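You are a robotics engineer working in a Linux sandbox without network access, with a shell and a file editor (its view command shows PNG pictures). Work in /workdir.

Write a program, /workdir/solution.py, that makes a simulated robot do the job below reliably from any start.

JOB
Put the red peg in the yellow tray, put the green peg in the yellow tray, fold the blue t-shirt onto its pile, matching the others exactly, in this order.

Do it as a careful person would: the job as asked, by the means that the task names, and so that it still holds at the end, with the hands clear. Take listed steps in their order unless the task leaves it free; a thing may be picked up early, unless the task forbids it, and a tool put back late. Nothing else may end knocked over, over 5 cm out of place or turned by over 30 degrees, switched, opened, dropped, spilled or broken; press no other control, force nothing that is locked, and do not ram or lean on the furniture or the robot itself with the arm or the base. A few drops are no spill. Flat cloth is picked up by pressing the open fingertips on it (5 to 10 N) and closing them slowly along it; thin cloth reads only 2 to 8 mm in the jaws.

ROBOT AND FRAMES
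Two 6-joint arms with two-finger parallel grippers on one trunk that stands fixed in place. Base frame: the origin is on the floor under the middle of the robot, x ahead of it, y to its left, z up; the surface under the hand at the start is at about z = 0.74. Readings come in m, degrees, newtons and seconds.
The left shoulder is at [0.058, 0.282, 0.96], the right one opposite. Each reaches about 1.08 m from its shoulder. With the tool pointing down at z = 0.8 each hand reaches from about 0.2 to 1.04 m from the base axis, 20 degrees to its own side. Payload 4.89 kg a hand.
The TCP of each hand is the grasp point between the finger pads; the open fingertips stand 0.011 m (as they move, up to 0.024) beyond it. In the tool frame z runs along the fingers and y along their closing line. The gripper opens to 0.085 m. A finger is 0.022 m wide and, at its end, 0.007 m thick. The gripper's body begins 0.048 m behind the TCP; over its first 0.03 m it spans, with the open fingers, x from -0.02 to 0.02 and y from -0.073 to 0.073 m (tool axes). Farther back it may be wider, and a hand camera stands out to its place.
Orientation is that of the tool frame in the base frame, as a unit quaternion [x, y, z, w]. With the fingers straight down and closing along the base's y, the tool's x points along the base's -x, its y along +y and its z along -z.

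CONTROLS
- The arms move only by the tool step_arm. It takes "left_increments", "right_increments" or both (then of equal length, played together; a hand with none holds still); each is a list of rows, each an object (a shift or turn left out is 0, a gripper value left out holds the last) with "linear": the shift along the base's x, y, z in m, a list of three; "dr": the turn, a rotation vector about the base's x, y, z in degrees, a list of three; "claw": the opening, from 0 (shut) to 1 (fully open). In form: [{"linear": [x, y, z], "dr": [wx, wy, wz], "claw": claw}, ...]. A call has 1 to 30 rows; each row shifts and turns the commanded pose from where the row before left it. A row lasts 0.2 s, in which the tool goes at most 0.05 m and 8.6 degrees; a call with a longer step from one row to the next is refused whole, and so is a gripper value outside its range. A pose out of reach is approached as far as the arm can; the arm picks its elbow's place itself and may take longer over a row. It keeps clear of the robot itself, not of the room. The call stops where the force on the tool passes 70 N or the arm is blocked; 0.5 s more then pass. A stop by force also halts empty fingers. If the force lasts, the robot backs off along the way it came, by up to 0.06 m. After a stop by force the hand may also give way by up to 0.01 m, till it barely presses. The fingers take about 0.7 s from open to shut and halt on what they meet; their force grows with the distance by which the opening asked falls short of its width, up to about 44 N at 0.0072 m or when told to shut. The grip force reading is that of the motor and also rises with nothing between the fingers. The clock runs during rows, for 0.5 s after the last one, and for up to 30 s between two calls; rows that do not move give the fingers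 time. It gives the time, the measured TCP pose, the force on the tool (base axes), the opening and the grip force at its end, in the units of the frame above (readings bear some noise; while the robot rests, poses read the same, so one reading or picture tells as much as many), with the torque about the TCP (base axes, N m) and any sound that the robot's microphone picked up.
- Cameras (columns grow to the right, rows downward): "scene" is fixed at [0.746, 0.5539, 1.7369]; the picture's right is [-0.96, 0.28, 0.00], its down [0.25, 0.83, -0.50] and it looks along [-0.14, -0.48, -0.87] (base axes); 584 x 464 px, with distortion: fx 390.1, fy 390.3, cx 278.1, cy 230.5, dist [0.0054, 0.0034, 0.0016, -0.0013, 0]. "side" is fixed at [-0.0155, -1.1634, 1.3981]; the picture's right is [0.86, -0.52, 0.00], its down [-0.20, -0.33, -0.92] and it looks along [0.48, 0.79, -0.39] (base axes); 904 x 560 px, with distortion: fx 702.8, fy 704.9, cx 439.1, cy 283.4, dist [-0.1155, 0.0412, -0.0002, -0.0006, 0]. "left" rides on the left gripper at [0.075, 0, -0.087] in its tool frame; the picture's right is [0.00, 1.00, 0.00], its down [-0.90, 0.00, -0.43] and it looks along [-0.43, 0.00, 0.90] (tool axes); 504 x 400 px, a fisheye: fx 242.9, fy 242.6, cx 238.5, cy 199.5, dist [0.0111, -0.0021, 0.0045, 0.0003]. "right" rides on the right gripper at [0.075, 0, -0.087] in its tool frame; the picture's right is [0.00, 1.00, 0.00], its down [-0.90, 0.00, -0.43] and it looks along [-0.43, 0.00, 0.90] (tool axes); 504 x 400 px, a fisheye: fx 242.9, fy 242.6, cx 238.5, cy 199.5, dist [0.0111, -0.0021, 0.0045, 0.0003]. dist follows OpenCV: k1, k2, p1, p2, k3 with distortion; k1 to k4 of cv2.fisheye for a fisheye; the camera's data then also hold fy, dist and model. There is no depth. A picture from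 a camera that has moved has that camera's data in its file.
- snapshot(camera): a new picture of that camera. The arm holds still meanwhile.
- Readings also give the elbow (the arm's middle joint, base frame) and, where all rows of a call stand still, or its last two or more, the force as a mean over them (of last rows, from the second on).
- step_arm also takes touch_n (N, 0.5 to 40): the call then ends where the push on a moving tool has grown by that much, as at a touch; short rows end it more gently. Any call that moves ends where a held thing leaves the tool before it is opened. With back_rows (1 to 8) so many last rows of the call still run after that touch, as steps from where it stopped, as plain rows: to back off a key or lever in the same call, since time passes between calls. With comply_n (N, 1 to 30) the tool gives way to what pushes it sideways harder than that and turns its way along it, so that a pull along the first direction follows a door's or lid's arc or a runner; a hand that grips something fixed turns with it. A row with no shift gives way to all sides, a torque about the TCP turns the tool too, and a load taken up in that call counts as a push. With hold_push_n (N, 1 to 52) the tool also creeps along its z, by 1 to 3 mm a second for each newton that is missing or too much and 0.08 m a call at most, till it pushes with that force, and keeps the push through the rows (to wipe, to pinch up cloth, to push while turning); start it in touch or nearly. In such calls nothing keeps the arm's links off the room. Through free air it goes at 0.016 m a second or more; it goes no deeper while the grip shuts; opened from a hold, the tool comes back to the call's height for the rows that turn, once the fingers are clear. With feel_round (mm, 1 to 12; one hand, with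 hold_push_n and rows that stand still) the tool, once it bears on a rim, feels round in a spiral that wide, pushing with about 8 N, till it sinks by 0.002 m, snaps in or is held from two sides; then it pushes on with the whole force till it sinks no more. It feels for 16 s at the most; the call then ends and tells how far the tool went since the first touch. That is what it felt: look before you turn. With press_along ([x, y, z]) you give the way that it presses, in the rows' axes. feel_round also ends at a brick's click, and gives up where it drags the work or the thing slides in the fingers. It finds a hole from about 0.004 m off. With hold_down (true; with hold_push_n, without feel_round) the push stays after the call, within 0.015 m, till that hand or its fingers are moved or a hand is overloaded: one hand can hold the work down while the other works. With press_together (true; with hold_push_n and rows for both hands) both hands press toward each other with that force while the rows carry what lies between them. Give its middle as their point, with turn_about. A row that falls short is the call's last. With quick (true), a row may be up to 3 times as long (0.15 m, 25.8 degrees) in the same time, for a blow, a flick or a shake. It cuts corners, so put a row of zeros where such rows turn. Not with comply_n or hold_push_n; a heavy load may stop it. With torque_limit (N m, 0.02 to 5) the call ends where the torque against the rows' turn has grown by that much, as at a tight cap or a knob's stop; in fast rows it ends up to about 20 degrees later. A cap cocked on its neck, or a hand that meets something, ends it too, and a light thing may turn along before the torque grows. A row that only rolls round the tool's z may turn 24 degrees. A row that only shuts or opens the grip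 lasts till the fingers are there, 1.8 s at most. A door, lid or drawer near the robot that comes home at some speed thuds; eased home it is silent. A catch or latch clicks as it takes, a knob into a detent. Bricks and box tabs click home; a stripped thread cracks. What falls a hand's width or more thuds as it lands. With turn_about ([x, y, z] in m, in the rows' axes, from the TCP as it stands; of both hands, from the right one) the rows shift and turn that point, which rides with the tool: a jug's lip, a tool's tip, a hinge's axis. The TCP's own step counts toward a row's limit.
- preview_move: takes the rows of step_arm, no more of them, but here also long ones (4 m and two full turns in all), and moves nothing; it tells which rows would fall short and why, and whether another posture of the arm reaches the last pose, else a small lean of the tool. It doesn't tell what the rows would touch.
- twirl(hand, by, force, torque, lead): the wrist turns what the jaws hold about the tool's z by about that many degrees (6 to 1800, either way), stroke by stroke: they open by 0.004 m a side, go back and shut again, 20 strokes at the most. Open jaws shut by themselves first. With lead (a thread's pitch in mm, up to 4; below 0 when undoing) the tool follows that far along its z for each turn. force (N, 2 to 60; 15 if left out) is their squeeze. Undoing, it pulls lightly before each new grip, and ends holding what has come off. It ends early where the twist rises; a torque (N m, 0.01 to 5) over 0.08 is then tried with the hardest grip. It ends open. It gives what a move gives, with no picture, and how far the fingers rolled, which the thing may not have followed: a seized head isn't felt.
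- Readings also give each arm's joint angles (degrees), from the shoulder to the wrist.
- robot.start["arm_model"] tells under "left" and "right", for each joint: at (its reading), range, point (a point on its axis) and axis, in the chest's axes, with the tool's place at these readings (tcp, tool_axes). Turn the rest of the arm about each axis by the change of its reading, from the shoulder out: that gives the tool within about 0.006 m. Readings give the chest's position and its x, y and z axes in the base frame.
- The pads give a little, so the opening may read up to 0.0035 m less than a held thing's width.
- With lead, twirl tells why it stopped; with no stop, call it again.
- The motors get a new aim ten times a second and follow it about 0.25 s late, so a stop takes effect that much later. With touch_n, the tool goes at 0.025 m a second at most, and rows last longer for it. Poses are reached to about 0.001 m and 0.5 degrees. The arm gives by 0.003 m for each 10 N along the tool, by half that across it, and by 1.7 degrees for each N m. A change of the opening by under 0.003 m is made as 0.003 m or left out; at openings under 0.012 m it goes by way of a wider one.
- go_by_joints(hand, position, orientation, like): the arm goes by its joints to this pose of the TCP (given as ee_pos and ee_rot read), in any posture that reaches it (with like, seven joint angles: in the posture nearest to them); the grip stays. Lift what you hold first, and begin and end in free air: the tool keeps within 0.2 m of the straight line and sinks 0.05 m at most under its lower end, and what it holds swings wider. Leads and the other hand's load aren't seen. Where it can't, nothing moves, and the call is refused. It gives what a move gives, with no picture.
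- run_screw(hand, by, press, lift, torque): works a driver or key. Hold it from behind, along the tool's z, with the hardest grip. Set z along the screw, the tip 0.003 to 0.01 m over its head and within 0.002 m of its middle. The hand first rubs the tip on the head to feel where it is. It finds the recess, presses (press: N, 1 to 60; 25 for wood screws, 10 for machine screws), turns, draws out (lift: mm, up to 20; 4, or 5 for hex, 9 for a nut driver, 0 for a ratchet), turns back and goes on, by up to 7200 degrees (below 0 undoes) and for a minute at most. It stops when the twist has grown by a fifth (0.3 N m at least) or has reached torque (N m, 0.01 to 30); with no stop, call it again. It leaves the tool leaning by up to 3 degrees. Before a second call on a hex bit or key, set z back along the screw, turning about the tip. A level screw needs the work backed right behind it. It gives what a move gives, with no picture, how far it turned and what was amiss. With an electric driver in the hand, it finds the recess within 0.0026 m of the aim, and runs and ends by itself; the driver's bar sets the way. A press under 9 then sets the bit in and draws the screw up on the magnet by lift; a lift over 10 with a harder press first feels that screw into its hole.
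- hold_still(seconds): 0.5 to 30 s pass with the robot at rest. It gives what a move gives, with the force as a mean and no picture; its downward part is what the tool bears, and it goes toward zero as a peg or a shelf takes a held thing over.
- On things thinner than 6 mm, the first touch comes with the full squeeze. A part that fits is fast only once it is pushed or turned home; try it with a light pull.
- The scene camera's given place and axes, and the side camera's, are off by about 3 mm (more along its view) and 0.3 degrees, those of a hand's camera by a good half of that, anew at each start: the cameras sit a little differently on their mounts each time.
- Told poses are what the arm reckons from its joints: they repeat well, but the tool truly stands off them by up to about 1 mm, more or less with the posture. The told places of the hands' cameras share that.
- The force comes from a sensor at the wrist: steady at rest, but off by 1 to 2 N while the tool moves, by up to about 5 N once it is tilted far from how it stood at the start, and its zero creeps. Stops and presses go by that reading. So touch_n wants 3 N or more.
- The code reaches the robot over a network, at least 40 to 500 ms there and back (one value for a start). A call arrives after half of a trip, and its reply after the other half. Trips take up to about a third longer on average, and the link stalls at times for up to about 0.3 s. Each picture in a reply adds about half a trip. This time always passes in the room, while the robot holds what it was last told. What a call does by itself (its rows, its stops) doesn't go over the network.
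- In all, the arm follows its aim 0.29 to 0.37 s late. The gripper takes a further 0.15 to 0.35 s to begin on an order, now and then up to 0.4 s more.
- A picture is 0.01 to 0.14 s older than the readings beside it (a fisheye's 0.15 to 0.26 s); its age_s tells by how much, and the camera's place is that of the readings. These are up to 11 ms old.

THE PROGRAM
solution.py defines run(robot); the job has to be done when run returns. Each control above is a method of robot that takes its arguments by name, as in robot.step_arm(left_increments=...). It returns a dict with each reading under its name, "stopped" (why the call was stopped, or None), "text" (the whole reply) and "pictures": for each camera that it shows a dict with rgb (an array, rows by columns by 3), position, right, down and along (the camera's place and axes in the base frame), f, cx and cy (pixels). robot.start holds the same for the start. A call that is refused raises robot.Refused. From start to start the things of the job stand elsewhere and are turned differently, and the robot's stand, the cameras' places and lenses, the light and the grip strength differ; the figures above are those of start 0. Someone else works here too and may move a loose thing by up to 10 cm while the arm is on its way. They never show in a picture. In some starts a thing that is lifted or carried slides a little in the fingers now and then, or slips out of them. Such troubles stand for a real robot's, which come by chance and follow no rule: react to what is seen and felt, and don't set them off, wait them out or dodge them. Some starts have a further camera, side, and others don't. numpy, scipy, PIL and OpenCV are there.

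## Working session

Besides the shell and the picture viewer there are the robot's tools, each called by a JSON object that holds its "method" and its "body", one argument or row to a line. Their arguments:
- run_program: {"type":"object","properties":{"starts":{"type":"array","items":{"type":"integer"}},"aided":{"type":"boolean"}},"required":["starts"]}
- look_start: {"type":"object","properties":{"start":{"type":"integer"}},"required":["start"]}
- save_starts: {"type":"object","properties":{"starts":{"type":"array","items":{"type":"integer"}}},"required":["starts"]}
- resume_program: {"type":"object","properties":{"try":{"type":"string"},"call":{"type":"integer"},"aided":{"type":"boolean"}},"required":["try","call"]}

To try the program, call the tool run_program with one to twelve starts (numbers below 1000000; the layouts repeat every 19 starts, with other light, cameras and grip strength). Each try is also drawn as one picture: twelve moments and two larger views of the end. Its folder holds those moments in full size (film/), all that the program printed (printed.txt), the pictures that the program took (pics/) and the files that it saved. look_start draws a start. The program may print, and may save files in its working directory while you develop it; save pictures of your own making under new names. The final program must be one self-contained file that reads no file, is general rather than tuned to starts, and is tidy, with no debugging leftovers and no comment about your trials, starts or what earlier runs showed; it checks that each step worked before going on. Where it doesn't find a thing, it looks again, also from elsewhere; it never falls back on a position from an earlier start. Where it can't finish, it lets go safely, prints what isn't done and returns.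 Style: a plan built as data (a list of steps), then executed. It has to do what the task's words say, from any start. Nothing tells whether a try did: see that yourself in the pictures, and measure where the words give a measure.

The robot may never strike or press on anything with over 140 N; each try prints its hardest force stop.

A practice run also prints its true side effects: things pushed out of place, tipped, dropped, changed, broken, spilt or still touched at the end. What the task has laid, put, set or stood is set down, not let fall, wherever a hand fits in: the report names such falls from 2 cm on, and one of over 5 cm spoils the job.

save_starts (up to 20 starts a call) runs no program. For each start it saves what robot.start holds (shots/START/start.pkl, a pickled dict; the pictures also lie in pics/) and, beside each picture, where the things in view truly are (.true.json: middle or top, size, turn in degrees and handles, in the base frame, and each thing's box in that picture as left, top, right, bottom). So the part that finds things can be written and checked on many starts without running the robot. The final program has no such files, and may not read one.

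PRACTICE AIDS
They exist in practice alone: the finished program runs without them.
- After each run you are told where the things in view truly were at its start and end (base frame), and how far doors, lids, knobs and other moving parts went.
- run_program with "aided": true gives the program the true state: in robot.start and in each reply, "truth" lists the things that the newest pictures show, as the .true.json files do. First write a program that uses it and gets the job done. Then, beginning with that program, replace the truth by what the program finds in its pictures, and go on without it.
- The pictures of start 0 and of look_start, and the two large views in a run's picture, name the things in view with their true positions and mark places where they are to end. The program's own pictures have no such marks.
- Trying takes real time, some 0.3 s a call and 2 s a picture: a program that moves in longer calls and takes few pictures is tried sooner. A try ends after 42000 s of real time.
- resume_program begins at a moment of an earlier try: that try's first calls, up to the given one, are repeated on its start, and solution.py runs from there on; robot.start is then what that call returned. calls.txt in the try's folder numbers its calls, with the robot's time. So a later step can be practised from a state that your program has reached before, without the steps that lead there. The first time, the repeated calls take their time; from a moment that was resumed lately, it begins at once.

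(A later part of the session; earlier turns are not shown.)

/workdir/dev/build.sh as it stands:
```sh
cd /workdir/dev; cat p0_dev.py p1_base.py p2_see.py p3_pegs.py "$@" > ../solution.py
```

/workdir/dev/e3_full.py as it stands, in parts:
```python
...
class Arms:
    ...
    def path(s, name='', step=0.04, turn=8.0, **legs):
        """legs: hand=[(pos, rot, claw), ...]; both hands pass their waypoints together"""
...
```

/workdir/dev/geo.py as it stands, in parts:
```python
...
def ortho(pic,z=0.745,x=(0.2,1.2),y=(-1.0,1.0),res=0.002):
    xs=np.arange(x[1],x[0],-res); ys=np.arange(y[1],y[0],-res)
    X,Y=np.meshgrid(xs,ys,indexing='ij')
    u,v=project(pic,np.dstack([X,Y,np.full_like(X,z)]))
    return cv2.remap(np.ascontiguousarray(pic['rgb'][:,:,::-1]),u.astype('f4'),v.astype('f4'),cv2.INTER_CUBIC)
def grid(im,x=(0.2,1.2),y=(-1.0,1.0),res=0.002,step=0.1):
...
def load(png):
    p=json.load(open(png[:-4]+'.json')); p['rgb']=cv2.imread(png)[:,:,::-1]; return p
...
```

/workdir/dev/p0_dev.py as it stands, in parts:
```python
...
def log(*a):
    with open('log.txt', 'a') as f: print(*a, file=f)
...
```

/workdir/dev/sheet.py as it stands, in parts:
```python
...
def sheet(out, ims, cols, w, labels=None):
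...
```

{"method": "run_program", "body": {
  "starts": [6,14,1,4,0,7],
  "aided": true
}}

```text
start 6: the program ran to its end; ended at 125 s after 71 calls; force stops 0; side effects: none; picture: runs/008_start6/film.png
truly, at the start (base frame, m): red peg middle [0.74, 0.283, 0.748], turned 111.0 degrees; peg tray top [0.88, -0.49, 0.744], turned -90.0 degrees; green peg middle [0.548, 0.339, 0.748], turned 91.0 degrees; blue t-shirt middle [0.641, -0.023, 0.749], its own corners (two of the hem, then the upper outer ends) [[0.661, -0.052, 0.767], [0.652, 0.073, 0.75], [0.662, -0.139, 0.771], [0.735, 0.278, 0.761]], the middle of its top edge [0.786, -0.1, 0.742], 44% lying open; folded blue t-shirt middle [0.612, -0.467, 0.769], turned -92.0 degrees; folded blue t-shirt middle [0.628, -0.479, 0.749], turned -95.0 degrees
truly, at the end (base frame, m): red peg middle [0.875, -0.51, 0.752], turned 180.0 degrees; peg tray top [0.883, -0.49, 0.744], turned -90.0 degrees; green peg middle [0.87, -0.463, 0.752], turned 0.0 degrees; blue t-shirt middle [0.646, 0.031, 0.749], its own corners (two of the hem, then the upper outer ends) [[0.667, 0.005, 0.767], [0.645, 0.127, 0.75], [0.676, -0.083, 0.771], [0.719, 0.342, 0.753]], the middle of its top edge [0.795, -0.031, 0.742], 43% lying open

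start 14: the program ran to its end; ended at 145 s after 96 calls; force stops 0; side effects: none; picture: runs/008_start14/film.png
truly, at the start (base frame, m): red peg middle [0.818, 0.352, 0.748], turned -67.0 degrees; peg tray top [0.93, -0.59, 0.744], turned -90.0 degrees; green peg middle [0.791, 0.211, 0.748], turned 152.0 degrees; blue t-shirt middle [0.671, -0.157, 0.749], its own corners (two of the hem, then the upper outer ends) [[0.697, -0.18, 0.767], [0.657, -0.062, 0.75], [0.721, -0.264, 0.771], [0.693, 0.165, 0.741]], the middle of its top edge [0.829, -0.195, 0.742], 44% lying open; folded blue t-shirt middle [0.664, -0.576, 0.769], turned -88.0 degrees; folded blue t-shirt middle [0.682, -0.582, 0.749], turned -91.0 degrees
truly, at the end (base frame, m): red peg middle [0.927, -0.615, 0.752], turned -3.0 degrees; peg tray top [0.93, -0.59, 0.744], turned -90.0 degrees; green peg middle [0.927, -0.569, 0.752], turned 180.0 degrees; blue t-shirt middle [0.671, -0.157, 0.749], its own corners (two of the hem, then the upper outer ends) [[0.697, -0.18, 0.767], [0.657, -0.062, 0.75], [0.721, -0.264, 0.771], [0.693, 0.165, 0.741]], the middle of its top edge [0.829, -0.195, 0.742], 44% lying open

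start 1: the program ran to its end; ended at 108 s after 61 calls; force stops 0; side effects: none; picture: runs/008_start1/film.png
truly, at the start (base frame, m): red peg middle [0.635, 0.483, 0.748], turned 136.0 degrees; peg tray top [0.73, -0.39, 0.744], turned -90.0 degrees; green peg middle [0.414, 0.593, 0.748], turned 102.0 degrees; blue t-shirt middle [0.478, 0.073, 0.749], its own corners (two of the hem, then the upper outer ends) [[0.502, 0.048, 0.767], [0.474, 0.169, 0.75], [0.518, -0.038, 0.771], [0.531, 0.392, 0.741]], the middle of its top edge [0.633, 0.021, 0.742], 44% lying open; yellow tray middle [0.73, -0.39, 0.755], turned -90.0 degrees; folded blue t-shirt middle [0.471, -0.409, 0.769], turned -87.0 degrees; folded blue t-shirt middle [0.488, -0.413, 0.749], turned -89.0 degrees
truly, at the end (base frame, m): red peg middle [0.726, -0.413, 0.752], turned 180.0 degrees; peg tray top [0.73, -0.39, 0.744], turned -90.0 degrees; green peg middle [0.726, -0.367, 0.752], turned 180.0 degrees; blue t-shirt middle [0.478, 0.073, 0.749], its own corners (two of the hem, then the upper outer ends) [[0.502, 0.048, 0.767], [0.474, 0.169, 0.75], [0.518, -0.038, 0.771], [0.531, 0.392, 0.741]], the middle of its top edge [0.633, 0.021, 0.742], 44% lying open

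start 4: the program ran to its end; ended at 100 s after 61 calls; force stops 0; side effects: none; picture: runs/008_start4/film.png
truly, at the start (base frame, m): red peg middle [0.721, 0.437, 0.748], turned 94.0 degrees; peg tray top [0.88, -0.49, 0.744], turned -90.0 degrees; green peg middle [0.907, 0.302, 0.748], turned -121.0 degrees; blue t-shirt middle [0.64, -0.028, 0.749], its own corners (two of the hem, then the upper outer ends) [[0.663, -0.054, 0.767], [0.637, 0.068, 0.75], [0.677, -0.141, 0.771], [0.698, 0.289, 0.741]], the middle of its top edge [0.793, -0.084, 0.742], 44% lying open; folded blue t-shirt middle [0.611, -0.525, 0.769], turned -91.0 degrees; folded blue t-shirt middle [0.628, -0.534, 0.749], turned -94.0 degrees
truly, at the end (base frame, m): red peg middle [0.871, -0.514, 0.752], turned 179.0 degrees; peg tray top [0.88, -0.49, 0.744], turned -90.0 degrees; green peg middle [0.869, -0.465, 0.752], turned 179.0 degrees; blue t-shirt middle [0.64, -0.028, 0.749], its own corners (two of the hem, then the upper outer ends) [[0.663, -0.054, 0.767], [0.637, 0.068, 0.75], [0.677, -0.141, 0.771], [0.698, 0.289, 0.741]], the middle of its top edge [0.793, -0.084, 0.742], 44% lying open

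start 0: the program ran to its end; ended at 99 s after 61 calls; force stops 0; side effects: none; picture: runs/008_start0/film.png
truly, at the start (base frame, m): red peg middle [0.707, 0.401, 0.748], turned 88.0 degrees; peg tray top [0.78, -0.44, 0.744], turned -90.0 degrees; green peg middle [0.77, 0.426, 0.748], turned 123.0 degrees; blue t-shirt middle [0.582, 0.017, 0.749], its own corners (two of the hem, then the upper outer ends) [[0.611, -0.001, 0.767], [0.553, 0.109, 0.75], [0.649, -0.08, 0.771], [0.55, 0.338, 0.741]], the middle of its top edge [0.744, 0.006, 0.742], 43% lying open; folded blue t-shirt middle [0.514, -0.444, 0.769], turned -88.0 degrees; folded blue t-shirt middle [0.532, -0.449, 0.749], turned -91.0 degrees
truly, at the end (base frame, m): red peg middle [0.776, -0.464, 0.752], turned -1.0 degrees; peg tray top [0.78, -0.44, 0.744], turned -90.0 degrees; green peg middle [0.774, -0.417, 0.752], turned -177.0 degrees; blue t-shirt middle [0.582, 0.017, 0.749], its own corners (two of the hem, then the upper outer ends) [[0.611, -0.001, 0.767], [0.553, 0.109, 0.75], [0.649, -0.08, 0.771], [0.55, 0.338, 0.741]], the middle of its top edge [0.744, 0.006, 0.742], 43% lying open

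start 7: the program ran to its end; ended at 79 s after 49 calls; force stops 0; side effects: none; picture: runs/008_start7/film.png
truly, at the start (base frame, m): red peg middle [0.708, 0.305, 0.748], turned 26.0 degrees; peg tray top [0.83, -0.54, 0.744], turned -90.0 degrees; green peg middle [0.868, 0.243, 0.748], turned -21.0 degrees; blue t-shirt middle [0.571, -0.107, 0.749], its own corners (two of the hem, then the upper outer ends) [[0.597, -0.13, 0.767], [0.557, -0.012, 0.75], [0.621, -0.214, 0.771], [0.593, 0.215, 0.741]], the middle of its top edge [0.729, -0.145, 0.742], 44% lying open; folded blue t-shirt middle [0.569, -0.564, 0.769], turned -89.0 degrees; folded blue t-shirt middle [0.587, -0.571, 0.749], turned -92.0 degrees
truly, at the end (base frame, m): red peg middle [0.826, -0.563, 0.752], turned -1.0 degrees; peg tray top [0.83, -0.54, 0.744], turned -90.0 degrees; green peg middle [0.826, -0.516, 0.752], turned -2.0 degrees; blue t-shirt middle [0.571, -0.107, 0.749], its own corners (two of the hem, then the upper outer ends) [[0.597, -0.13, 0.767], [0.557, -0.012, 0.75], [0.621, -0.214, 0.771], [0.593, 0.215, 0.741]], the middle of its top edge [0.729, -0.145, 0.742], 44% lying open
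```

```bash
cd /workdir; grep -v "  T " runs/008_start14/log.txt | grep -vE "snap|overview" | cut -c1-230 | head -42; echo; grep -v "  T " runs/008_start6/log.txt | grep -vE "snap|overview" | cut -c1-230 | head -22
```

```text
survey [ 0.45   1.205  0.597 -1.   ] Box([0.9212, -0.5925], -90.0, [0.13, 0.1175]) Box([0.656, -0.581], 1.1, [0.3508, 0.2783])
13 [aim_at_peg<take_peg<put_peg_in_tray] t=13.8 rows=11 wall=12 stop=None | l [0.821, 0.354, 0.91] Fz 0.2 w 0.0853 ff 0.1 | r [0.649, -0.448, 1.332] Fz 0.3 w 0.0853 ff 0.0
   peg red Box([0.82, 0.3539], -69.3, [0.0763, 0.0287]) -> Box([0.8181, 0.3514], -66.9, [0.0772, 0.0232])
15 [take_peg<put_peg_in_tray] t=15.2 rows=3 wall=4 stop=None | l [0.819, 0.351, 0.812] Fz 0.3 w 0.0465 ff 0.0 | r [0.649, -0.449, 1.332] Fz 0.6 w 0.0853 ff 0.0
16 [take_peg<put_peg_in_tray] t=17.6 rows=1 wall=6 stop=None | l [0.819, 0.351, 0.767] Fz 0.3 w 0.0465 ff 0.0 | r [0.649, -0.448, 1.332] Fz 0.5 w 0.0853 ff 0.2
17 [take_peg<put_peg_in_tray] t=19.1 rows=1 wall=4 stop=None | l [0.819, 0.351, 0.767] Fz 0.2 w 0.0175 ff 21.0 | r [0.649, -0.448, 1.332] Fz 0.4 w 0.0853 ff 0.1
   spot [0.85999972 0.025     ] 29.085008258445605
18 [carry_peg<pass_peg_on<put_peg_in_tray] t=22.5 rows=13 wall=11 stop=None | l [0.861, 0.026, 0.795] Fz -0.2 w 0.0175 ff 20.5 | r [0.649, -0.448, 1.332] Fz 0.2 w 0.0853 ff 0.1
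19 [set_down_peg<pass_peg_on<put_peg_in_tray] t=24.3 rows=1 wall=6 stop=None | l [0.861, 0.026, 0.767] Fz 2.9 w 0.0175 ff 20.3 | r [0.649, -0.448, 1.332] Fz 0.3 w 0.0853 ff 0.1
20 [let_go<set_down_peg<pass_peg_on] t=25.6 rows=1 wall=4 stop=None | l [0.862, 0.025, 0.765] Fz 0.2 w 0.0295 ff 0.0 | r [0.649, -0.448, 1.332] Fz 0.0 w 0.0853 ff 0.1
21 [let_go<set_down_peg<pass_peg_on] t=28.1 rows=6 wall=5 stop=None | l [0.861, 0.026, 0.929] Fz -0.2 w 0.0853 ff 0.0 | r [0.649, -0.448, 1.332] Fz 0.4 w 0.0853 ff 0.1
28 [aim_at_peg<take_peg<put_peg_in_tray] t=38.4 rows=14 wall=10 stop=None | l [0.651, 0.132, 1.33] Fz -0.2 w 0.0853 ff 0.1 | r [0.862, 0.022, 0.91] Fz 0.4 w 0.0853 ff 0.1
   peg red Box([0.8623, 0.0224], 30.3, [0.0709, 0.0237]) -> Box([0.8602, 0.0207], 30.2, [0.0772, 0.0222])
30 [take_peg<put_peg_in_tray] t=40.2 rows=2 wall=4 stop=None | l [0.651, 0.132, 1.33] Fz -0.4 w 0.0853 ff 0.0 | r [0.858, 0.019, 0.815] Fz 0.8 w 0.0465 ff 0.1
31 [take_peg<put_peg_in_tray] t=42.7 rows=1 wall=6 stop=None | l [0.651, 0.132, 1.33] Fz -0.2 w 0.0853 ff 0.0 | r [0.858, 0.019, 0.77] Fz 1.0 w 0.046 ff 0.1
32 [take_peg<put_peg_in_tray] t=44.1 rows=1 wall=5 stop=None | l [0.651, 0.132, 1.33] Fz -0.4 w 0.0853 ff 0.1 | r [0.858, 0.019, 0.769] Fz 1.1 w 0.0175 ff 20.7
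33 [carry_peg<lay_peg_in_tray<put_peg_in_tray] t=49.7 rows=20 wall=19 stop=None | l [0.651, 0.132, 1.33] Fz -0.2 w 0.0853 ff 0.0 | r [0.967, -0.462, 0.844] Fz 0.4 w 0.0175 ff 21.3
   tray Box([0.9237, -0.5913], -90.0, [0.1325, 0.1225]) -> None
35 [carry_peg<lay_peg_in_tray<put_peg_in_tray] t=51.9 rows=7 wall=9 stop=None | l [0.651, 0.132, 1.33] Fz -0.3 w 0.0853 ff 0.1 | r [0.922, -0.616, 0.844] Fz 0.6 w 0.0175 ff 21.3
36 [set_down_peg<lay_peg_in_tray<put_peg_in_tray] t=55.8 rows=2 wall=13 stop=stopped in row 2 (right hand): the force on the tool changed by as much as was asked; the commanded pose now lies on the row's line, as far along as the 
   SHORT 0.003 
37 [let_go<set_down_peg<lay_peg_in_tray] t=58.1 rows=1 wall=8 stop=None | l [0.651, 0.132, 1.33] Fz -0.3 w 0.0853 ff 0.2 | r [0.922, -0.616, 0.774] Fz 0.6 w 0.0293 ff 0.2
38 [let_go<set_down_peg<lay_peg_in_tray] t=60.2 rows=4 wall=5 stop=None | l [0.651, 0.132, 1.33] Fz 0.0 w 0.0853 ff 0.1 | r [0.912, -0.617, 0.93] Fz 0.1 w 0.0853 ff 0.0
51 [aim_at_peg<take_peg<put_peg_in_tray] t=75.6 rows=10 wall=7 stop=None | l [0.797, 0.211, 0.909] Fz 0.2 w 0.0853 ff 0.1 | r [0.649, -0.449, 1.331] Fz 0.4 w 0.0853 ff 0.0
   peg green Box([0.7967, 0.2107], -27.4, [0.0648, 0.0193]) -> Box([0.7916, 0.2104], -28.1, [0.0758, 0.0226])
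53 [take_peg<put_peg_in_tray] t=77.0 rows=3 wall=3 stop=None | l [0.793, 0.21, 0.811] Fz 0.4 w 0.0465 ff 0.0 | r [0.649, -0.449, 1.331] Fz 0.7 w 0.0853 ff 0.1
54 [take_peg<put_peg_in_tray] t=79.5 rows=1 wall=6 stop=None | l [0.793, 0.21, 0.766] Fz 0.4 w 0.0465 ff 0.1 | r [0.649, -0.449, 1.331] Fz 0.6 w 0.0853 ff 0.1
55 [take_peg<put_peg_in_tray] t=81.5 rows=1 wall=5 stop=None | l [0.793, 0.21, 0.766] Fz 0.3 w 0.0173 ff 20.5 | r [0.65, -0.449, 1.331] Fz 0.5 w 0.0853 ff 0.1
   spot [0.85999972 0.025     ] 29.085008258445605
56 [carry_peg<pass_peg_on<put_peg_in_tray] t=83.9 rows=8 wall=9 stop=None | l [0.861, 0.024, 0.795] Fz 0.0 w 0.0173 ff 20.7 | r [0.649, -0.449, 1.331] Fz 0.4 w 0.0853 ff 0.2
57 [set_down_peg<pass_peg_on<put_peg_in_tray] t=85.8 rows=1 wall=5 stop=None | l [0.861, 0.025, 0.766] Fz 2.4 w 0.0173 ff 21.0 | r [0.65, -0.449, 1.331] Fz 0.2 w 0.0853 ff 0.1
58 [let_go<set_down_peg<pass_peg_on] t=87.0 rows=1 wall=3 stop=None | l [0.861, 0.025, 0.764] Fz 0.6 w 0.0293 ff 0.0 | r [0.65, -0.449, 1.331] Fz 0.2 w 0.0853 ff 0.1
59 [let_go<set_down_peg<pass_peg_on] t=89.5 rows=6 wall=7 stop=None | l [0.861, 0.025, 0.929] Fz -0.2 w 0.0848 ff 0.0 | r [0.65, -0.449, 1.331] Fz 0.4 w 0.0853 ff 0.0
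66 [aim_at_peg<take_peg<put_peg_in_tray] t=100.6 rows=14 wall=12 stop=None | l [0.651, 0.13, 1.329] Fz -0.2 w 0.0848 ff 0.1 | r [0.866, 0.021, 0.911] Fz 0.5 w 0.0853 ff 0.0
   peg green Box([0.8653, 0.0235], 29.2, [0.0636, 0.0199]) -> Box([0.8582, 0.0202], 29.8, [0.0758, 0.022])
68 [take_peg<put_peg_in_tray] t=103.2 rows=2 wall=7 stop=None | l [0.651, 0.13, 1.329] Fz -0.3 w 0.0848 ff 0.0 | r [0.856, 0.018, 0.813] Fz 0.8 w 0.0465 ff 0.0
69 [take_peg<put_peg_in_tray] t=105.7 rows=1 wall=7 stop=None | l [0.651, 0.13, 1.328] Fz -0.4 w 0.0848 ff 0.0 | r [0.856, 0.018, 0.769] Fz 0.8 w 0.0465 ff 0.1
70 [take_peg<put_peg_in_tray] t=107.8 rows=1 wall=7 stop=None | l [0.651, 0.13, 1.328] Fz -0.2 w 0.0848 ff 0.0 | r [0.856, 0.018, 0.769] Fz 0.8 w 0.018 ff 20.5
71 [carry_peg<lay_peg_in_tray<put_peg_in_tray] t=112.6 rows=20 wall=19 stop=stopped in row 20 (right hand): the held thing left the tool; the commanded pose is now the measured one | l [0.651, 0.13, 1.329] Fz -0.3 w 0.0848 ff 0.1 
   SHORT 0.001 
72 [let_go<lay_peg_in_tray<put_peg_in_tray] t=114.1 rows=1 wall=5 stop=None | l [0.651, 0.13, 1.328] Fz -0.2 w 0.0848 ff 0.2 | r [0.965, -0.463, 0.844] Fz 0.1 w 0.0465 ff 0.0
73 [let_go<lay_peg_in_tray<put_peg_in_tray] t=116.0 rows=3 wall=7 stop=None | l [0.651, 0.13, 1.329] Fz -0.4 w 0.0848 ff 0.1 | r [0.954, -0.463, 0.93] Fz 0.0 w 0.0853 ff 0.2

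survey [ 0.397  1.15   0.692 -0.9  ] Box([0.8712, -0.4875], -90.0, [0.13, 0.1225]) Box([0.6036, -0.4693], -2.2, [0.3483, 0.2776])
7 [aim_at_peg<take_peg<put_peg_in_tray] t=6.7 rows=10 wall=7 stop=None | l [0.743, 0.281, 0.91] Fz 0.5 w 0.0851 ff 0.0 | r [0.57, -0.33, 1.33] Fz 0.9 w 0.0851 ff 0.0
   peg red Box([0.7432, 0.2821], -64.9, [0.0702, 0.0226]) -> Box([0.7415, 0.2806], -68.3, [0.078, 0.0236])
9 [take_peg<put_peg_in_tray] t=8.2 rows=3 wall=4 stop=None | l [0.728, 0.314, 0.812] Fz 0.0 w 0.0465 ff 0.1 | r [0.57, -0.33, 1.33] Fz 0.9 w 0.0851 ff 0.0
10 [take_peg<put_peg_in_tray] t=10.7 rows=1 wall=43 stop=None | l [0.728, 0.314, 0.767] Fz 0.2 w 0.0465 ff 0.1 | r [0.57, -0.33, 1.33] Fz 1.1 w 0.0851 ff 0.1
11 [take_peg<put_peg_in_tray] t=12.9 rows=1 wall=65 stop=None | l [0.728, 0.314, 0.767] Fz 1.8 w 0.0215 ff 25.7 | r [0.57, -0.33, 1.33] Fz 0.8 w 0.0851 ff 0.1
12 [take_peg<put_peg_in_tray] t=14.5 rows=4 wall=45 stop=None | l [0.702, 0.379, 0.768] Fz 0.3 w 0.0215 ff 26.1 | r [0.57, -0.33, 1.33] Fz 1.0 w 0.0851 ff 0.0
13 [let_go<take_peg<put_peg_in_tray] t=16.0 rows=1 wall=44 stop=None | l [0.702, 0.379, 0.768] Fz -0.1 w 0.0465 ff 0.1 | r [0.57, -0.33, 1.33] Fz 1.0 w 0.0851 ff 0.1
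14 [let_go<take_peg<put_peg_in_tray] t=18.9 rows=11 wall=7 stop=None | l [0.702, 0.379, 0.93] Fz -0.2 w 0.0851 ff 0.0 | r [0.57, -0.33, 1.33] Fz 1.4 w 0.0851 ff 0.1
18 [aim_at_peg<take_peg<put_peg_in_tray] t=24.8 rows=10 wall=7 stop=None | l [0.723, 0.347, 0.91] Fz 0.2 w 0.0851 ff 0.1 | r [0.57, -0.33, 1.33] Fz 0.7 w 0.0851 ff 0.1
   peg red Box([0.7236, 0.346], -57.7, [0.0726, 0.0249]) -> Box([0.7213, 0.345], -62.4, [0.0772, 0.0232])
20 [take_peg<put_peg_in_tray] t=26.3 rows=3 wall=4 stop=None | l [0.707, 0.372, 0.811] Fz 0.3 w 0.0459 ff 0.1 | r [0.57, -0.33, 1.33] Fz 0.9 w 0.0851 ff 0.1
21 [take_peg<put_peg_in_tray] t=28.8 rows=1 wall=24 stop=None | l [0.707, 0.372, 0.767] Fz 0.2 w 0.0459 ff 0.0 | r [0.57, -0.33, 1.33] Fz 0.6 w 0.0851 ff 0.0
22 [take_peg<put_peg_in_tray] t=30.4 rows=1 wall=56 stop=None | l [0.707, 0.372, 0.767] Fz 1.3 w 0.0208 ff 25.8 | r [0.57, -0.33, 1.33] Fz 1.0 w 0.0851 ff 0.1
23 [take_peg<put_peg_in_tray] t=31.9 rows=4 wall=64 stop=None | l [0.675, 0.434, 0.768] Fz 0.1 w 0.0208 ff 25.3 | r [0.57, -0.33, 1.33] Fz 1.3 w 0.0851 ff 0.1
24 [let_go<take_peg<put_peg_in_tray] t=33.2 rows=1 wall=14 stop=None | l [0.675, 0.434, 0.768] Fz 0.0 w 0.0455 ff 0.0 | r [0.57, -0.33, 1.33] Fz 1.0 w 0.0851 ff 0.0
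25 [let_go<take_peg<put_peg_in_tray] t=36.0 rows=10 wall=6 stop=None | l [0.675, 0.434, 0.929] Fz -0.3 w 0.0851 ff 0.1 | r [0.57, -0.33, 1.33] Fz 0.4 w 0.0851 ff 0.0
29 [aim_at_peg<take_peg<put_peg_in_tray] t=41.8 rows=10 wall=9 stop=None | l [0.691, 0.406, 0.91] Fz 0.3 w 0.0851 ff 0.1 | r [0.57, -0.33, 1.33] Fz 1.2 w 0.0851 ff 0.0
   peg red Box([0.6909, 0.4058], -59.3, [0.0724, 0.0266]) -> Box([0.6919, 0.4059], -61.2, [0.0763, 0.0226])
31 [take_peg<put_peg_in_tray] t=43.3 rows=3 wall=4 stop=None | l [0.692, 0.406, 0.811] Fz 0.2 w 0.0465 ff 0.1 | r [0.57, -0.33, 1.33] Fz 1.7 w 0.0851 ff 0.1
32 [take_peg<put_peg_in_tray] t=45.8 rows=1 wall=8 stop=None | l [0.692, 0.407, 0.766] Fz 0.2 w 0.0465 ff 0.1 | r [0.57, -0.33, 1.33] Fz 1.5 w 0.0851 ff 0.0
33 [take_peg<put_peg_in_tray] t=47.2 rows=1 wall=5 stop=None | l [0.692, 0.407, 0.766] Fz -0.4 w 0.0172 ff 26.1 | r [0.57, -0.33, 1.33] Fz 1.6 w 0.0851 ff 0.1
```

```bash
cd /workdir
sh dev/build.sh e4.py; for k in 7 1; do rm -f tmp/log.txt; python3 dev/dry.py $k; done
```

```text
start 7
  call 1 overview 344  wall 0.002
  call 42 shirt 669  clear 0.037 (5, 0)
  call 45 release 557  clear 0.037 (5, 0)
  t 83.4
start 1
  call 38 shirt 665  clear 0.019 (2, 6)
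  call 42 shirt 669  clear 0.004 (8, 0)
  call 45 release 557  clear -0.003 (8, 0)
  call 46 final 672  clear 0.035 (8, 0)
  t 80.0
```

{"method": "run_program", "body": {
  "starts": [4,7,14,1,0,6],
  "aided": true
}}

```text
start 4: the program ran to its end; ended at 211 s after 115 calls; force stops 0; side effects: none; picture: runs/009_start4/film.png
truly, at the start (base frame, m): red peg middle [0.721, 0.437, 0.748], turned 94.0 degrees; peg tray top [0.88, -0.49, 0.744], turned -90.0 degrees; green peg middle [0.907, 0.302, 0.748], turned -121.0 degrees; blue t-shirt middle [0.64, -0.028, 0.749], its own corners (two of the hem, then the upper outer ends) [[0.663, -0.054, 0.767], [0.637, 0.068, 0.75], [0.677, -0.141, 0.771], [0.698, 0.289, 0.741]], the middle of its top edge [0.793, -0.084, 0.742], 44% lying open; folded blue t-shirt middle [0.611, -0.525, 0.769], turned -91.0 degrees; folded blue t-shirt middle [0.628, -0.534, 0.749], turned -94.0 degrees
truly, at the end (base frame, m): red peg middle [0.871, -0.512, 0.752], turned 180.0 degrees; peg tray top [0.88, -0.49, 0.744], turned -90.0 degrees; green peg middle [0.87, -0.464, 0.752], turned 179.0 degrees; blue t-shirt middle [0.587, -0.519, 0.789], its own corners (two of the hem, then the upper outer ends) [[0.687, -0.347, 0.742], [0.68, -0.613, 0.79], [0.703, -0.522, 0.78], [0.648, -0.325, 0.741]], the middle of its top edge [0.773, -0.502, 0.781], 33% lying open; folded blue t-shirt middle [0.611, -0.525, 0.769], turned -91.0 degrees; folded blue t-shirt middle [0.628, -0.534, 0.749], turned -94.0 degrees

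start 7: the program ran to its end; ended at 192 s after 102 calls; force stops 0; side effects: none; picture: runs/009_start7/film.png
truly, at the start (base frame, m): red peg middle [0.708, 0.305, 0.748], turned 26.0 degrees; peg tray top [0.83, -0.54, 0.744], turned -90.0 degrees; green peg middle [0.868, 0.243, 0.748], turned -21.0 degrees; blue t-shirt middle [0.571, -0.107, 0.749], its own corners (two of the hem, then the upper outer ends) [[0.597, -0.13, 0.767], [0.557, -0.012, 0.75], [0.621, -0.214, 0.771], [0.593, 0.215, 0.741]], the middle of its top edge [0.729, -0.145, 0.742], 44% lying open; folded blue t-shirt middle [0.569, -0.564, 0.769], turned -89.0 degrees; folded blue t-shirt middle [0.587, -0.571, 0.749], turned -92.0 degrees
truly, at the end (base frame, m): red peg middle [0.825, -0.565, 0.752], turned 2.0 degrees; peg tray top [0.83, -0.54, 0.744], turned -90.0 degrees; green peg middle [0.824, -0.514, 0.752], turned 1.0 degrees; blue t-shirt middle [0.551, -0.55, 0.791], its own corners (two of the hem, then the upper outer ends) [[0.652, -0.354, 0.742], [0.643, -0.669, 0.781], [0.661, -0.612, 0.786], [0.651, -0.441, 0.791]], the middle of its top edge [0.719, -0.526, 0.781], 32% lying open; folded blue t-shirt middle [0.569, -0.564, 0.769], turned -89.0 degrees; folded blue t-shirt middle [0.587, -0.571, 0.749], turned -92.0 degrees

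start 14: the program ran to its end; ended at 231 s after 136 calls; force stops 0; side effects: none; picture: runs/009_start14/film.png
truly, at the start (base frame, m): red peg middle [0.818, 0.352, 0.748], turned -67.0 degrees; peg tray top [0.93, -0.59, 0.744], turned -90.0 degrees; green peg middle [0.791, 0.211, 0.748], turned 152.0 degrees; blue t-shirt middle [0.671, -0.157, 0.749], its own corners (two of the hem, then the upper outer ends) [[0.697, -0.18, 0.767], [0.657, -0.062, 0.75], [0.721, -0.264, 0.771], [0.693, 0.165, 0.741]], the middle of its top edge [0.829, -0.195, 0.742], 44% lying open; folded blue t-shirt middle [0.664, -0.576, 0.769], turned -88.0 degrees; folded blue t-shirt middle [0.682, -0.582, 0.749], turned -91.0 degrees
truly, at the end (base frame, m): red peg middle [0.928, -0.619, 0.752], turned 0.0 degrees; peg tray top [0.93, -0.59, 0.744], turned -90.0 degrees; green peg middle [0.925, -0.567, 0.752], turned -179.0 degrees; blue t-shirt middle [0.625, -0.549, 0.79], its own corners (two of the hem, then the upper outer ends) [[0.737, -0.343, 0.753], [0.72, -0.635, 0.781], [0.745, -0.577, 0.785], [0.686, -0.461, 0.795]], the middle of its top edge [0.764, -0.505, 0.781], 30% lying open; folded blue t-shirt middle [0.664, -0.576, 0.769], turned -88.0 degrees; folded blue t-shirt middle [0.682, -0.582, 0.749], turned -91.0 degrees

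start 1: the program ran to its end; ended at 225 s after 115 calls; force stops 0; side effects: none; picture: runs/009_start1/film.png
truly, at the start (base frame, m): red peg middle [0.635, 0.483, 0.748], turned 136.0 degrees; peg tray top [0.73, -0.39, 0.744], turned -90.0 degrees; green peg middle [0.414, 0.593, 0.748], turned 102.0 degrees; blue t-shirt middle [0.478, 0.073, 0.749], its own corners (two of the hem, then the upper outer ends) [[0.502, 0.048, 0.767], [0.474, 0.169, 0.75], [0.518, -0.038, 0.771], [0.531, 0.392, 0.741]], the middle of its top edge [0.633, 0.021, 0.742], 44% lying open; yellow tray middle [0.73, -0.39, 0.755], turned -90.0 degrees; folded blue t-shirt middle [0.471, -0.409, 0.769], turned -87.0 degrees; folded blue t-shirt middle [0.488, -0.413, 0.749], turned -89.0 degrees
truly, at the end (base frame, m): red peg middle [0.726, -0.414, 0.752], turned 180.0 degrees; peg tray top [0.73, -0.39, 0.744], turned -90.0 degrees; green peg middle [0.726, -0.366, 0.752], turned -180.0 degrees; blue t-shirt middle [0.491, -0.424, 0.788], its own corners (two of the hem, then the upper outer ends) [[0.555, -0.26, 0.762], [0.558, -0.547, 0.761], [0.578, -0.513, 0.788], [0.561, -0.247, 0.768]], the middle of its top edge [0.678, -0.449, 0.79], 37% lying open; folded blue t-shirt middle [0.471, -0.409, 0.769], turned -87.0 degrees; folded blue t-shirt middle [0.488, -0.413, 0.749], turned -89.0 degrees

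start 0: the program ran to its end; ended at 192 s after 100 calls; force stops 0; side effects: none; picture: runs/009_start0/film.png
truly, at the start (base frame, m): red peg middle [0.707, 0.401, 0.748], turned 88.0 degrees; peg tray top [0.78, -0.44, 0.744], turned -90.0 degrees; green peg middle [0.77, 0.426, 0.748], turned 123.0 degrees; blue t-shirt middle [0.582, 0.017, 0.749], its own corners (two of the hem, then the upper outer ends) [[0.611, -0.001, 0.767], [0.553, 0.109, 0.75], [0.649, -0.08, 0.771], [0.55, 0.338, 0.741]], the middle of its top edge [0.744, 0.006, 0.742], 43% lying open; folded blue t-shirt middle [0.514, -0.444, 0.769], turned -88.0 degrees; folded blue t-shirt middle [0.532, -0.449, 0.749], turned -91.0 degrees
truly, at the end (base frame, m): red peg middle [0.776, -0.465, 0.752], turned -2.0 degrees; peg tray top [0.78, -0.44, 0.744], turned -90.0 degrees; green peg middle [0.777, -0.417, 0.752], turned -178.0 degrees; blue t-shirt middle [0.688, 0.065, 0.764], its own corners (two of the hem, then the upper outer ends) [[0.603, 0.194, 0.769], [0.787, 0.235, 0.742], [0.692, -0.062, 0.798], [0.656, 0.043, 0.79]], the middle of its top edge [0.771, -0.07, 0.761], 21% lying open

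start 6: the program ran to its end; ended at 232 s after 124 calls; force stops 0; side effects: none; picture: runs/009_start6/film.png
truly, at the start (base frame, m): red peg middle [0.74, 0.283, 0.748], turned 111.0 degrees; peg tray top [0.88, -0.49, 0.744], turned -90.0 degrees; green peg middle [0.548, 0.339, 0.748], turned 91.0 degrees; blue t-shirt middle [0.641, -0.023, 0.749], its own corners (two of the hem, then the upper outer ends) [[0.661, -0.052, 0.767], [0.652, 0.073, 0.75], [0.662, -0.139, 0.771], [0.735, 0.278, 0.761]], the middle of its top edge [0.786, -0.1, 0.742], 44% lying open; folded blue t-shirt middle [0.612, -0.467, 0.769], turned -92.0 degrees; folded blue t-shirt middle [0.628, -0.479, 0.749], turned -95.0 degrees
truly, at the end (base frame, m): red peg middle [0.867, -0.511, 0.752], turned -180.0 degrees; peg tray top [0.88, -0.49, 0.744], turned -90.0 degrees; green peg middle [0.873, -0.464, 0.752], turned 179.0 degrees; blue t-shirt middle [0.575, -0.476, 0.795], its own corners (two of the hem, then the upper outer ends) [[0.673, -0.313, 0.766], [0.66, -0.542, 0.781], [0.712, -0.465, 0.78], [0.652, -0.409, 0.794]], the middle of its top edge [0.754, -0.447, 0.781], 30% lying open; folded blue t-shirt middle [0.611, -0.467, 0.769], turned -92.0 degrees; folded blue t-shirt middle [0.628, -0.479, 0.749], turned -95.0 degrees
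```

```bash
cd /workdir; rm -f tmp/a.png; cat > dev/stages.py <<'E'
"""stages.py run starts... : top views after each shirt stage"""
import sys,glob,re,os; sys.path.insert(0,'/workdir/dev')
from geo import *; from sheet import sheet
def pics(d):
    out=[]
    for f in sorted(glob.glob(d+'/pics/*.png')):
        n,c=os.path.basename(f)[:-4].split('_'); out.append((int(n),c,f))
    return sorted(out)
def first_shirt_call(d):
    for l in open(d+'/log.txt'):
        m=re.match(r'(\d+) \[.*pinch',l)
        if m: return int(m.group(1))
def mosaic(fs,x,y,res,z=0.745):
    ps=[load(f) for f in fs]; ims=[ortho(p,z,x,y,res) for p in ps]
    if len(ps)==2:
        c=int((y[1]-(ps[0]['position'][1]+ps[1]['position'][1])/2)/res); ims[0][:,max(c,0):]=ims[1][:,max(c,0):]
    return grid(ims[0],x,y,res)
if __name__=='__main__':
    for k in sys.argv[2:]:
        d=f'runs/{sys.argv[1]}_start{k}'; n0=first_shirt_call(d); print(k,[f'{n}{c[:2]}' for n,c,f in pics(d) if n>=n0])
E
python3 dev/stages.py 009 4 7 14 1 0 6; for k in 4; do grep -v "  T " runs/009_start$k/log.txt | awk '/pinch/{f=1} f' | grep -v snap | cut -c1-200; done
```

```text
4 ['67ri', '75le', '76ri', '84le', '85sc', '86si', '91sc', '92si', '97le', '98ri', '99sc', '100si', '105sc', '106si', '111le', '112ri', '113sc', '114si', '120sc', '121si', '123sc', '124si', '127ri', '128le', '129si', '137ri', '138le', '139si']
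7 ['52ri', '60le', '61ri', '70le', '71sc', '72si', '77sc', '78si', '83le', '84ri', '85sc', '86si', '91sc', '92si', '97le', '98ri', '99sc', '100si', '106sc', '107si', '109sc', '110si', '113ri', '114le', '115si', '121ri', '122le', '123si']
14 ['83ri', '89ri', '97le', '98ri', '100le', '101ri', '109le', '110sc', '111si', '116sc', '117si', '122le', '123ri', '124sc', '125si', '130sc', '131si', '135le', '136ri', '137sc', '138si', '144sc', '145si', '147sc', '148si', '151ri', '152le', '153si', '160ri', '161le', '162si']
1 ['63ri', '69ri', '77le', '78ri', '87le', '88sc', '89si', '94sc', '95si', '100le', '101ri', '102sc', '103si', '108sc', '109si', '113le', '114ri', '115sc', '116si', '122sc', '123si', '125sc', '126si', '129ri', '130le', '131si', '138ri', '139le', '140si']
0 ['67ri', '75le', '76ri', '85le', '86sc', '87si', '92sc', '93si', '98le', '99ri', '107le', '108ri', '113sc', '114si', '116sc', '117si', '120le', '121ri', '122sc', '123si']
6 ['72ri', '75ri', '82ri', '89le', '90ri', '98le', '99sc', '100si', '105sc', '106si', '111le', '112ri', '113sc', '114si', '119sc', '120si', '124le', '125ri', '126sc', '127si', '133sc', '134si', '136sc', '137si', '140ri', '141le', '142si', '148ri', '149le', '150si']
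62 [pinch<shirt] t=103.5 rows=12 wall=9 stop=None | l [0.738, 0.136, 0.803] Fz 0.1 w 0.0396 ff 0.1 | r [0.74, -0.222, 0.803] Fz 0.5 w 0.04 ff 0.0
63 [pinch<shirt] t=107.4 rows=4 wall=164 stop=None | l [0.738, 0.136, 0.766] Fz 7.0 w 0.0032 ff 37.6 | r [0.74, -0.221, 0.766] Fz 6.3 w 0.0036 ff 37.8
64 [shirt] t=114.0 rows=29 wall=605 stop=None | l [0.956, 0.182, 0.99] Fz -0.1 w 0.0032 ff 38.1 | r [0.924, -0.12, 1.02] Fz -0.4 w 0.0036 ff 37.6
65 [release<shirt] t=116.0 rows=3 wall=171 stop=None | l [0.917, 0.191, 1.053] Fz 0.8 w 0.0404 ff 0.1 | r [0.923, -0.121, 1.02] Fz -0.8 w 0.0036 ff 37.9
66 [shirt] t=118.1 rows=7 wall=128 stop=None | l [0.612, 0.136, 1.08] Fz -0.4 w 0.0852 ff 0.1 | r [0.923, -0.12, 1.02] Fz -0.3 w 0.0036 ff 37.6
   hem [ 0.435 -0.09 ] [0.507 0.315] 0.411 -10.1
70 [pinch<shirt] t=121.0 rows=8 wall=146 stop=None | l [0.472, -0.004, 0.803] Fz 0.1 w 0.0404 ff 0.0 | r [0.922, -0.121, 1.021] Fz -0.2 w 0.0036 ff 38.0
71 [pinch<shirt] t=124.4 rows=4 wall=237 stop=None | l [0.474, -0.005, 0.766] Fz 9.9 w 0.004 ff 37.8 | r [0.922, -0.121, 1.021] Fz -0.1 w 0.0036 ff 37.8
72 [shirt] t=130.0 rows=20 wall=440 stop=None | l [0.99, 0.335, 1.282] Fz 1.9 w 0.0036 ff 37.8 | r [0.99, -0.239, 1.281] Fz -0.6 w 0.0036 ff 37.3
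75 [shirt] t=136.2 rows=20 wall=413 stop=None | l [0.485, 0.334, 0.78] Fz 1.6 w 0.0036 ff 37.7 | r [0.485, -0.24, 0.78] Fz 0.0 w 0.0036 ff 38.1
76 [release<shirt] t=138.3 rows=3 wall=69 stop=None | l [0.472, 0.335, 0.842] Fz 1.4 w 0.0304 ff 0.2 | r [0.472, -0.239, 0.842] Fz -0.2 w 0.0304 ff 0.0
77 [overview<look<shirt] t=141.4 rows=11 wall=15 stop=None | l [0.6, 0.28, 1.33] Fz 0.2 w 0.0852 ff 0.1 | r [0.6, -0.3, 1.33] Fz 0.1 w 0.0852 ff 0.0
   foldB [ 0.515 -0.24 ] -89.1 -0.644 -0.01
82 [pinch<shirt] t=145.5 rows=13 wall=11 stop=None | l [0.792, 0.387, 0.802] Fz 0.3 w 0.0404 ff 0.0 | r [0.801, -0.204, 0.801] Fz 0.2 w 0.04 ff 0.0
83 [pinch<shirt] t=149.4 rows=4 wall=166 stop=None | l [0.792, 0.387, 0.766] Fz 9.3 w 0.0032 ff 37.5 | r [0.802, -0.203, 0.766] Fz 8.3 w 0.0032 ff 37.4
84 [shirt] t=152.4 rows=7 wall=157 stop=None | l [0.596, 0.384, 0.998] Fz 0.0 w 0.0032 ff 37.5 | r [0.604, -0.206, 0.998] Fz -0.6 w 0.0032 ff 38.0
87 [shirt] t=156.1 rows=9 wall=211 stop=None | l [0.781, 0.386, 0.779] Fz -1.1 w 0.0032 ff 38.0 | r [0.791, -0.203, 0.778] Fz 0.1 w 0.0032 ff 37.7
88 [release<shirt] t=158.2 rows=3 wall=91 stop=None | l [0.764, 0.388, 0.842] Fz -1.3 w 0.03 ff 0.1 | r [0.774, -0.212, 0.841] Fz 0.3 w 0.0304 ff 0.0
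89 [overview<look<shirt] t=162.2 rows=11 wall=15 stop=None | l [0.599, 0.281, 1.33] Fz 0.4 w 0.0852 ff 0.1 | r [0.599, -0.3, 1.328] Fz -0.1 w 0.0852 ff 0.1
   strip Box([0.6443, 0.0583], -89.0, [0.684, 0.3027]) -89.1 0.267
94 [pinch<shirt] t=167.2 rows=14 wall=11 stop=None | l [0.776, 0.086, 0.805] Fz -0.7 w 0.04 ff 0.1 | r [0.537, 0.082, 0.804] Fz 0.4 w 0.04 ff 0.1
95 [pinch<shirt] t=173.9 rows=4 wall=278 stop=None | l [0.777, 0.087, 0.769] Fz 10.2 w 0.004 ff 38.0 | r [0.538, 0.083, 0.768] Fz 7.9 w 0.004 ff 10.1
96 [shirt] t=176.0 rows=5 wall=87 stop=None | l [0.784, 0.048, 0.995] Fz -1.6 w 0.004 ff 37.7 | r [0.547, 0.042, 0.999] Fz -0.5 w 0.0036 ff 9.3
   off 0.21 0.175
97 [shirt] t=180.8 rows=18 wall=198 stop=None | l [0.817, -0.235, 1.186] Fz 0.2 w 0.0036 ff 37.7 | r [0.814, -0.475, 1.19] Fz -0.1 w 0.0036 ff 8.6
   off 0.12 0.045
   off 0.0 0.0
   off -0.14 0.0
   off -0.17 0.0
100 [shirt] t=185.9 rows=20 wall=177 stop=None | l [0.429, -0.402, 0.81] Fz 8.0 w 0.0036 ff 37.3 | r [0.427, -0.642, 0.81] Fz 4.2 w 0.004 ff 9.6
103 [release<shirt] t=189.3 rows=3 wall=139 stop=None | l [0.417, -0.368, 0.869] Fz -0.4 w 0.0304 ff 0.1 | r [0.426, -0.651, 0.873] Fz -0.9 w 0.03 ff 0.1
104 [final<shirt] t=193.6 rows=13 wall=10 stop=None | l [0.549, 0.152, 1.144] Fz -0.3 w 0.0852 ff 0.1 | r [0.634, -0.528, 1.15] Fz 0.7 w 0.0852 ff 0.0
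108 [pinch<shirt] t=197.3 rows=12 wall=20 stop=None | l [0.549, 0.152, 1.144] Fz 0.4 w 0.0852 ff 0.0 | r [0.602, -0.632, 0.842] Fz 0.3 w 0.0408 ff 0.1
109 [pinch<shirt] t=203.7 rows=4 wall=319 stop=None | l [0.549, 0.153, 1.145] Fz 0.6 w 0.0852 ff 0.0 | r [0.603, -0.633, 0.81] Fz 18.6 w 0.0056 ff 7.7
110 [shirt] t=205.8 rows=4 wall=91 stop=None | l [0.549, 0.152, 1.145] Fz 0.1 w 0.0852 ff 0.1 | r [0.602, -0.671, 0.813] Fz 1.1 w 0.0028 ff 38.0
111 [release<shirt] t=207.9 rows=3 wall=59 stop=None | l [0.549, 0.152, 1.145] Fz 0.2 w 0.0852 ff 0.0 | r [0.602, -0.672, 0.879] Fz 0.0 w 0.0296 ff 0.0
112 [final<shirt] t=210.8 rows=11 wall=8 stop=None | l [0.549, 0.152, 1.145] Fz 0.3 w 0.0852 ff 0.0 | r [0.634, -0.527, 1.15] Fz 0.1 w 0.0852 ff 0.0
```

```bash
cd /workdir; rm -f tmp/a.png tmp/b.png; cat > tmp/v6.py <<'E'
import sys; sys.path.insert(0,'dev')
from stages import *
rows={4:(67,75,97,111,127),7:(52,60,83,97,113),14:(0,100,122,135,151),1:(0,77,100,113,129),6:(0,89,111,124,140)}
q1={4:84,7:70,14:109,1:87,6:98}
ims=[];lab=[]
for k,r in rows.items():
    d=f'runs/009_start{k}/pics/'
    for n in r[2:4]:
        ims.append(mosaic([d+f'{n:03d}_left.png',d+f'{n+1:03d}_right.png'],(0.38,1.08),(-0.36,0.56),0.002)); lab.append(f'{k} {n}')
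    p=load(d+f'{r[4]:03d}_right.png'); c=p['position']; b=dict(x=(c[0]-0.19,c[0]+0.3),y=(c[1]-0.3,c[1]+0.34),res=0.0014)
    ims.append(grid(ortho(p,0.78,**b),**b)); lab.append(f'{k} final')
sheet('tmp/a.png',ims,3,460,lab)
E
python3 tmp/v6.py
```

```text
(no output)
```

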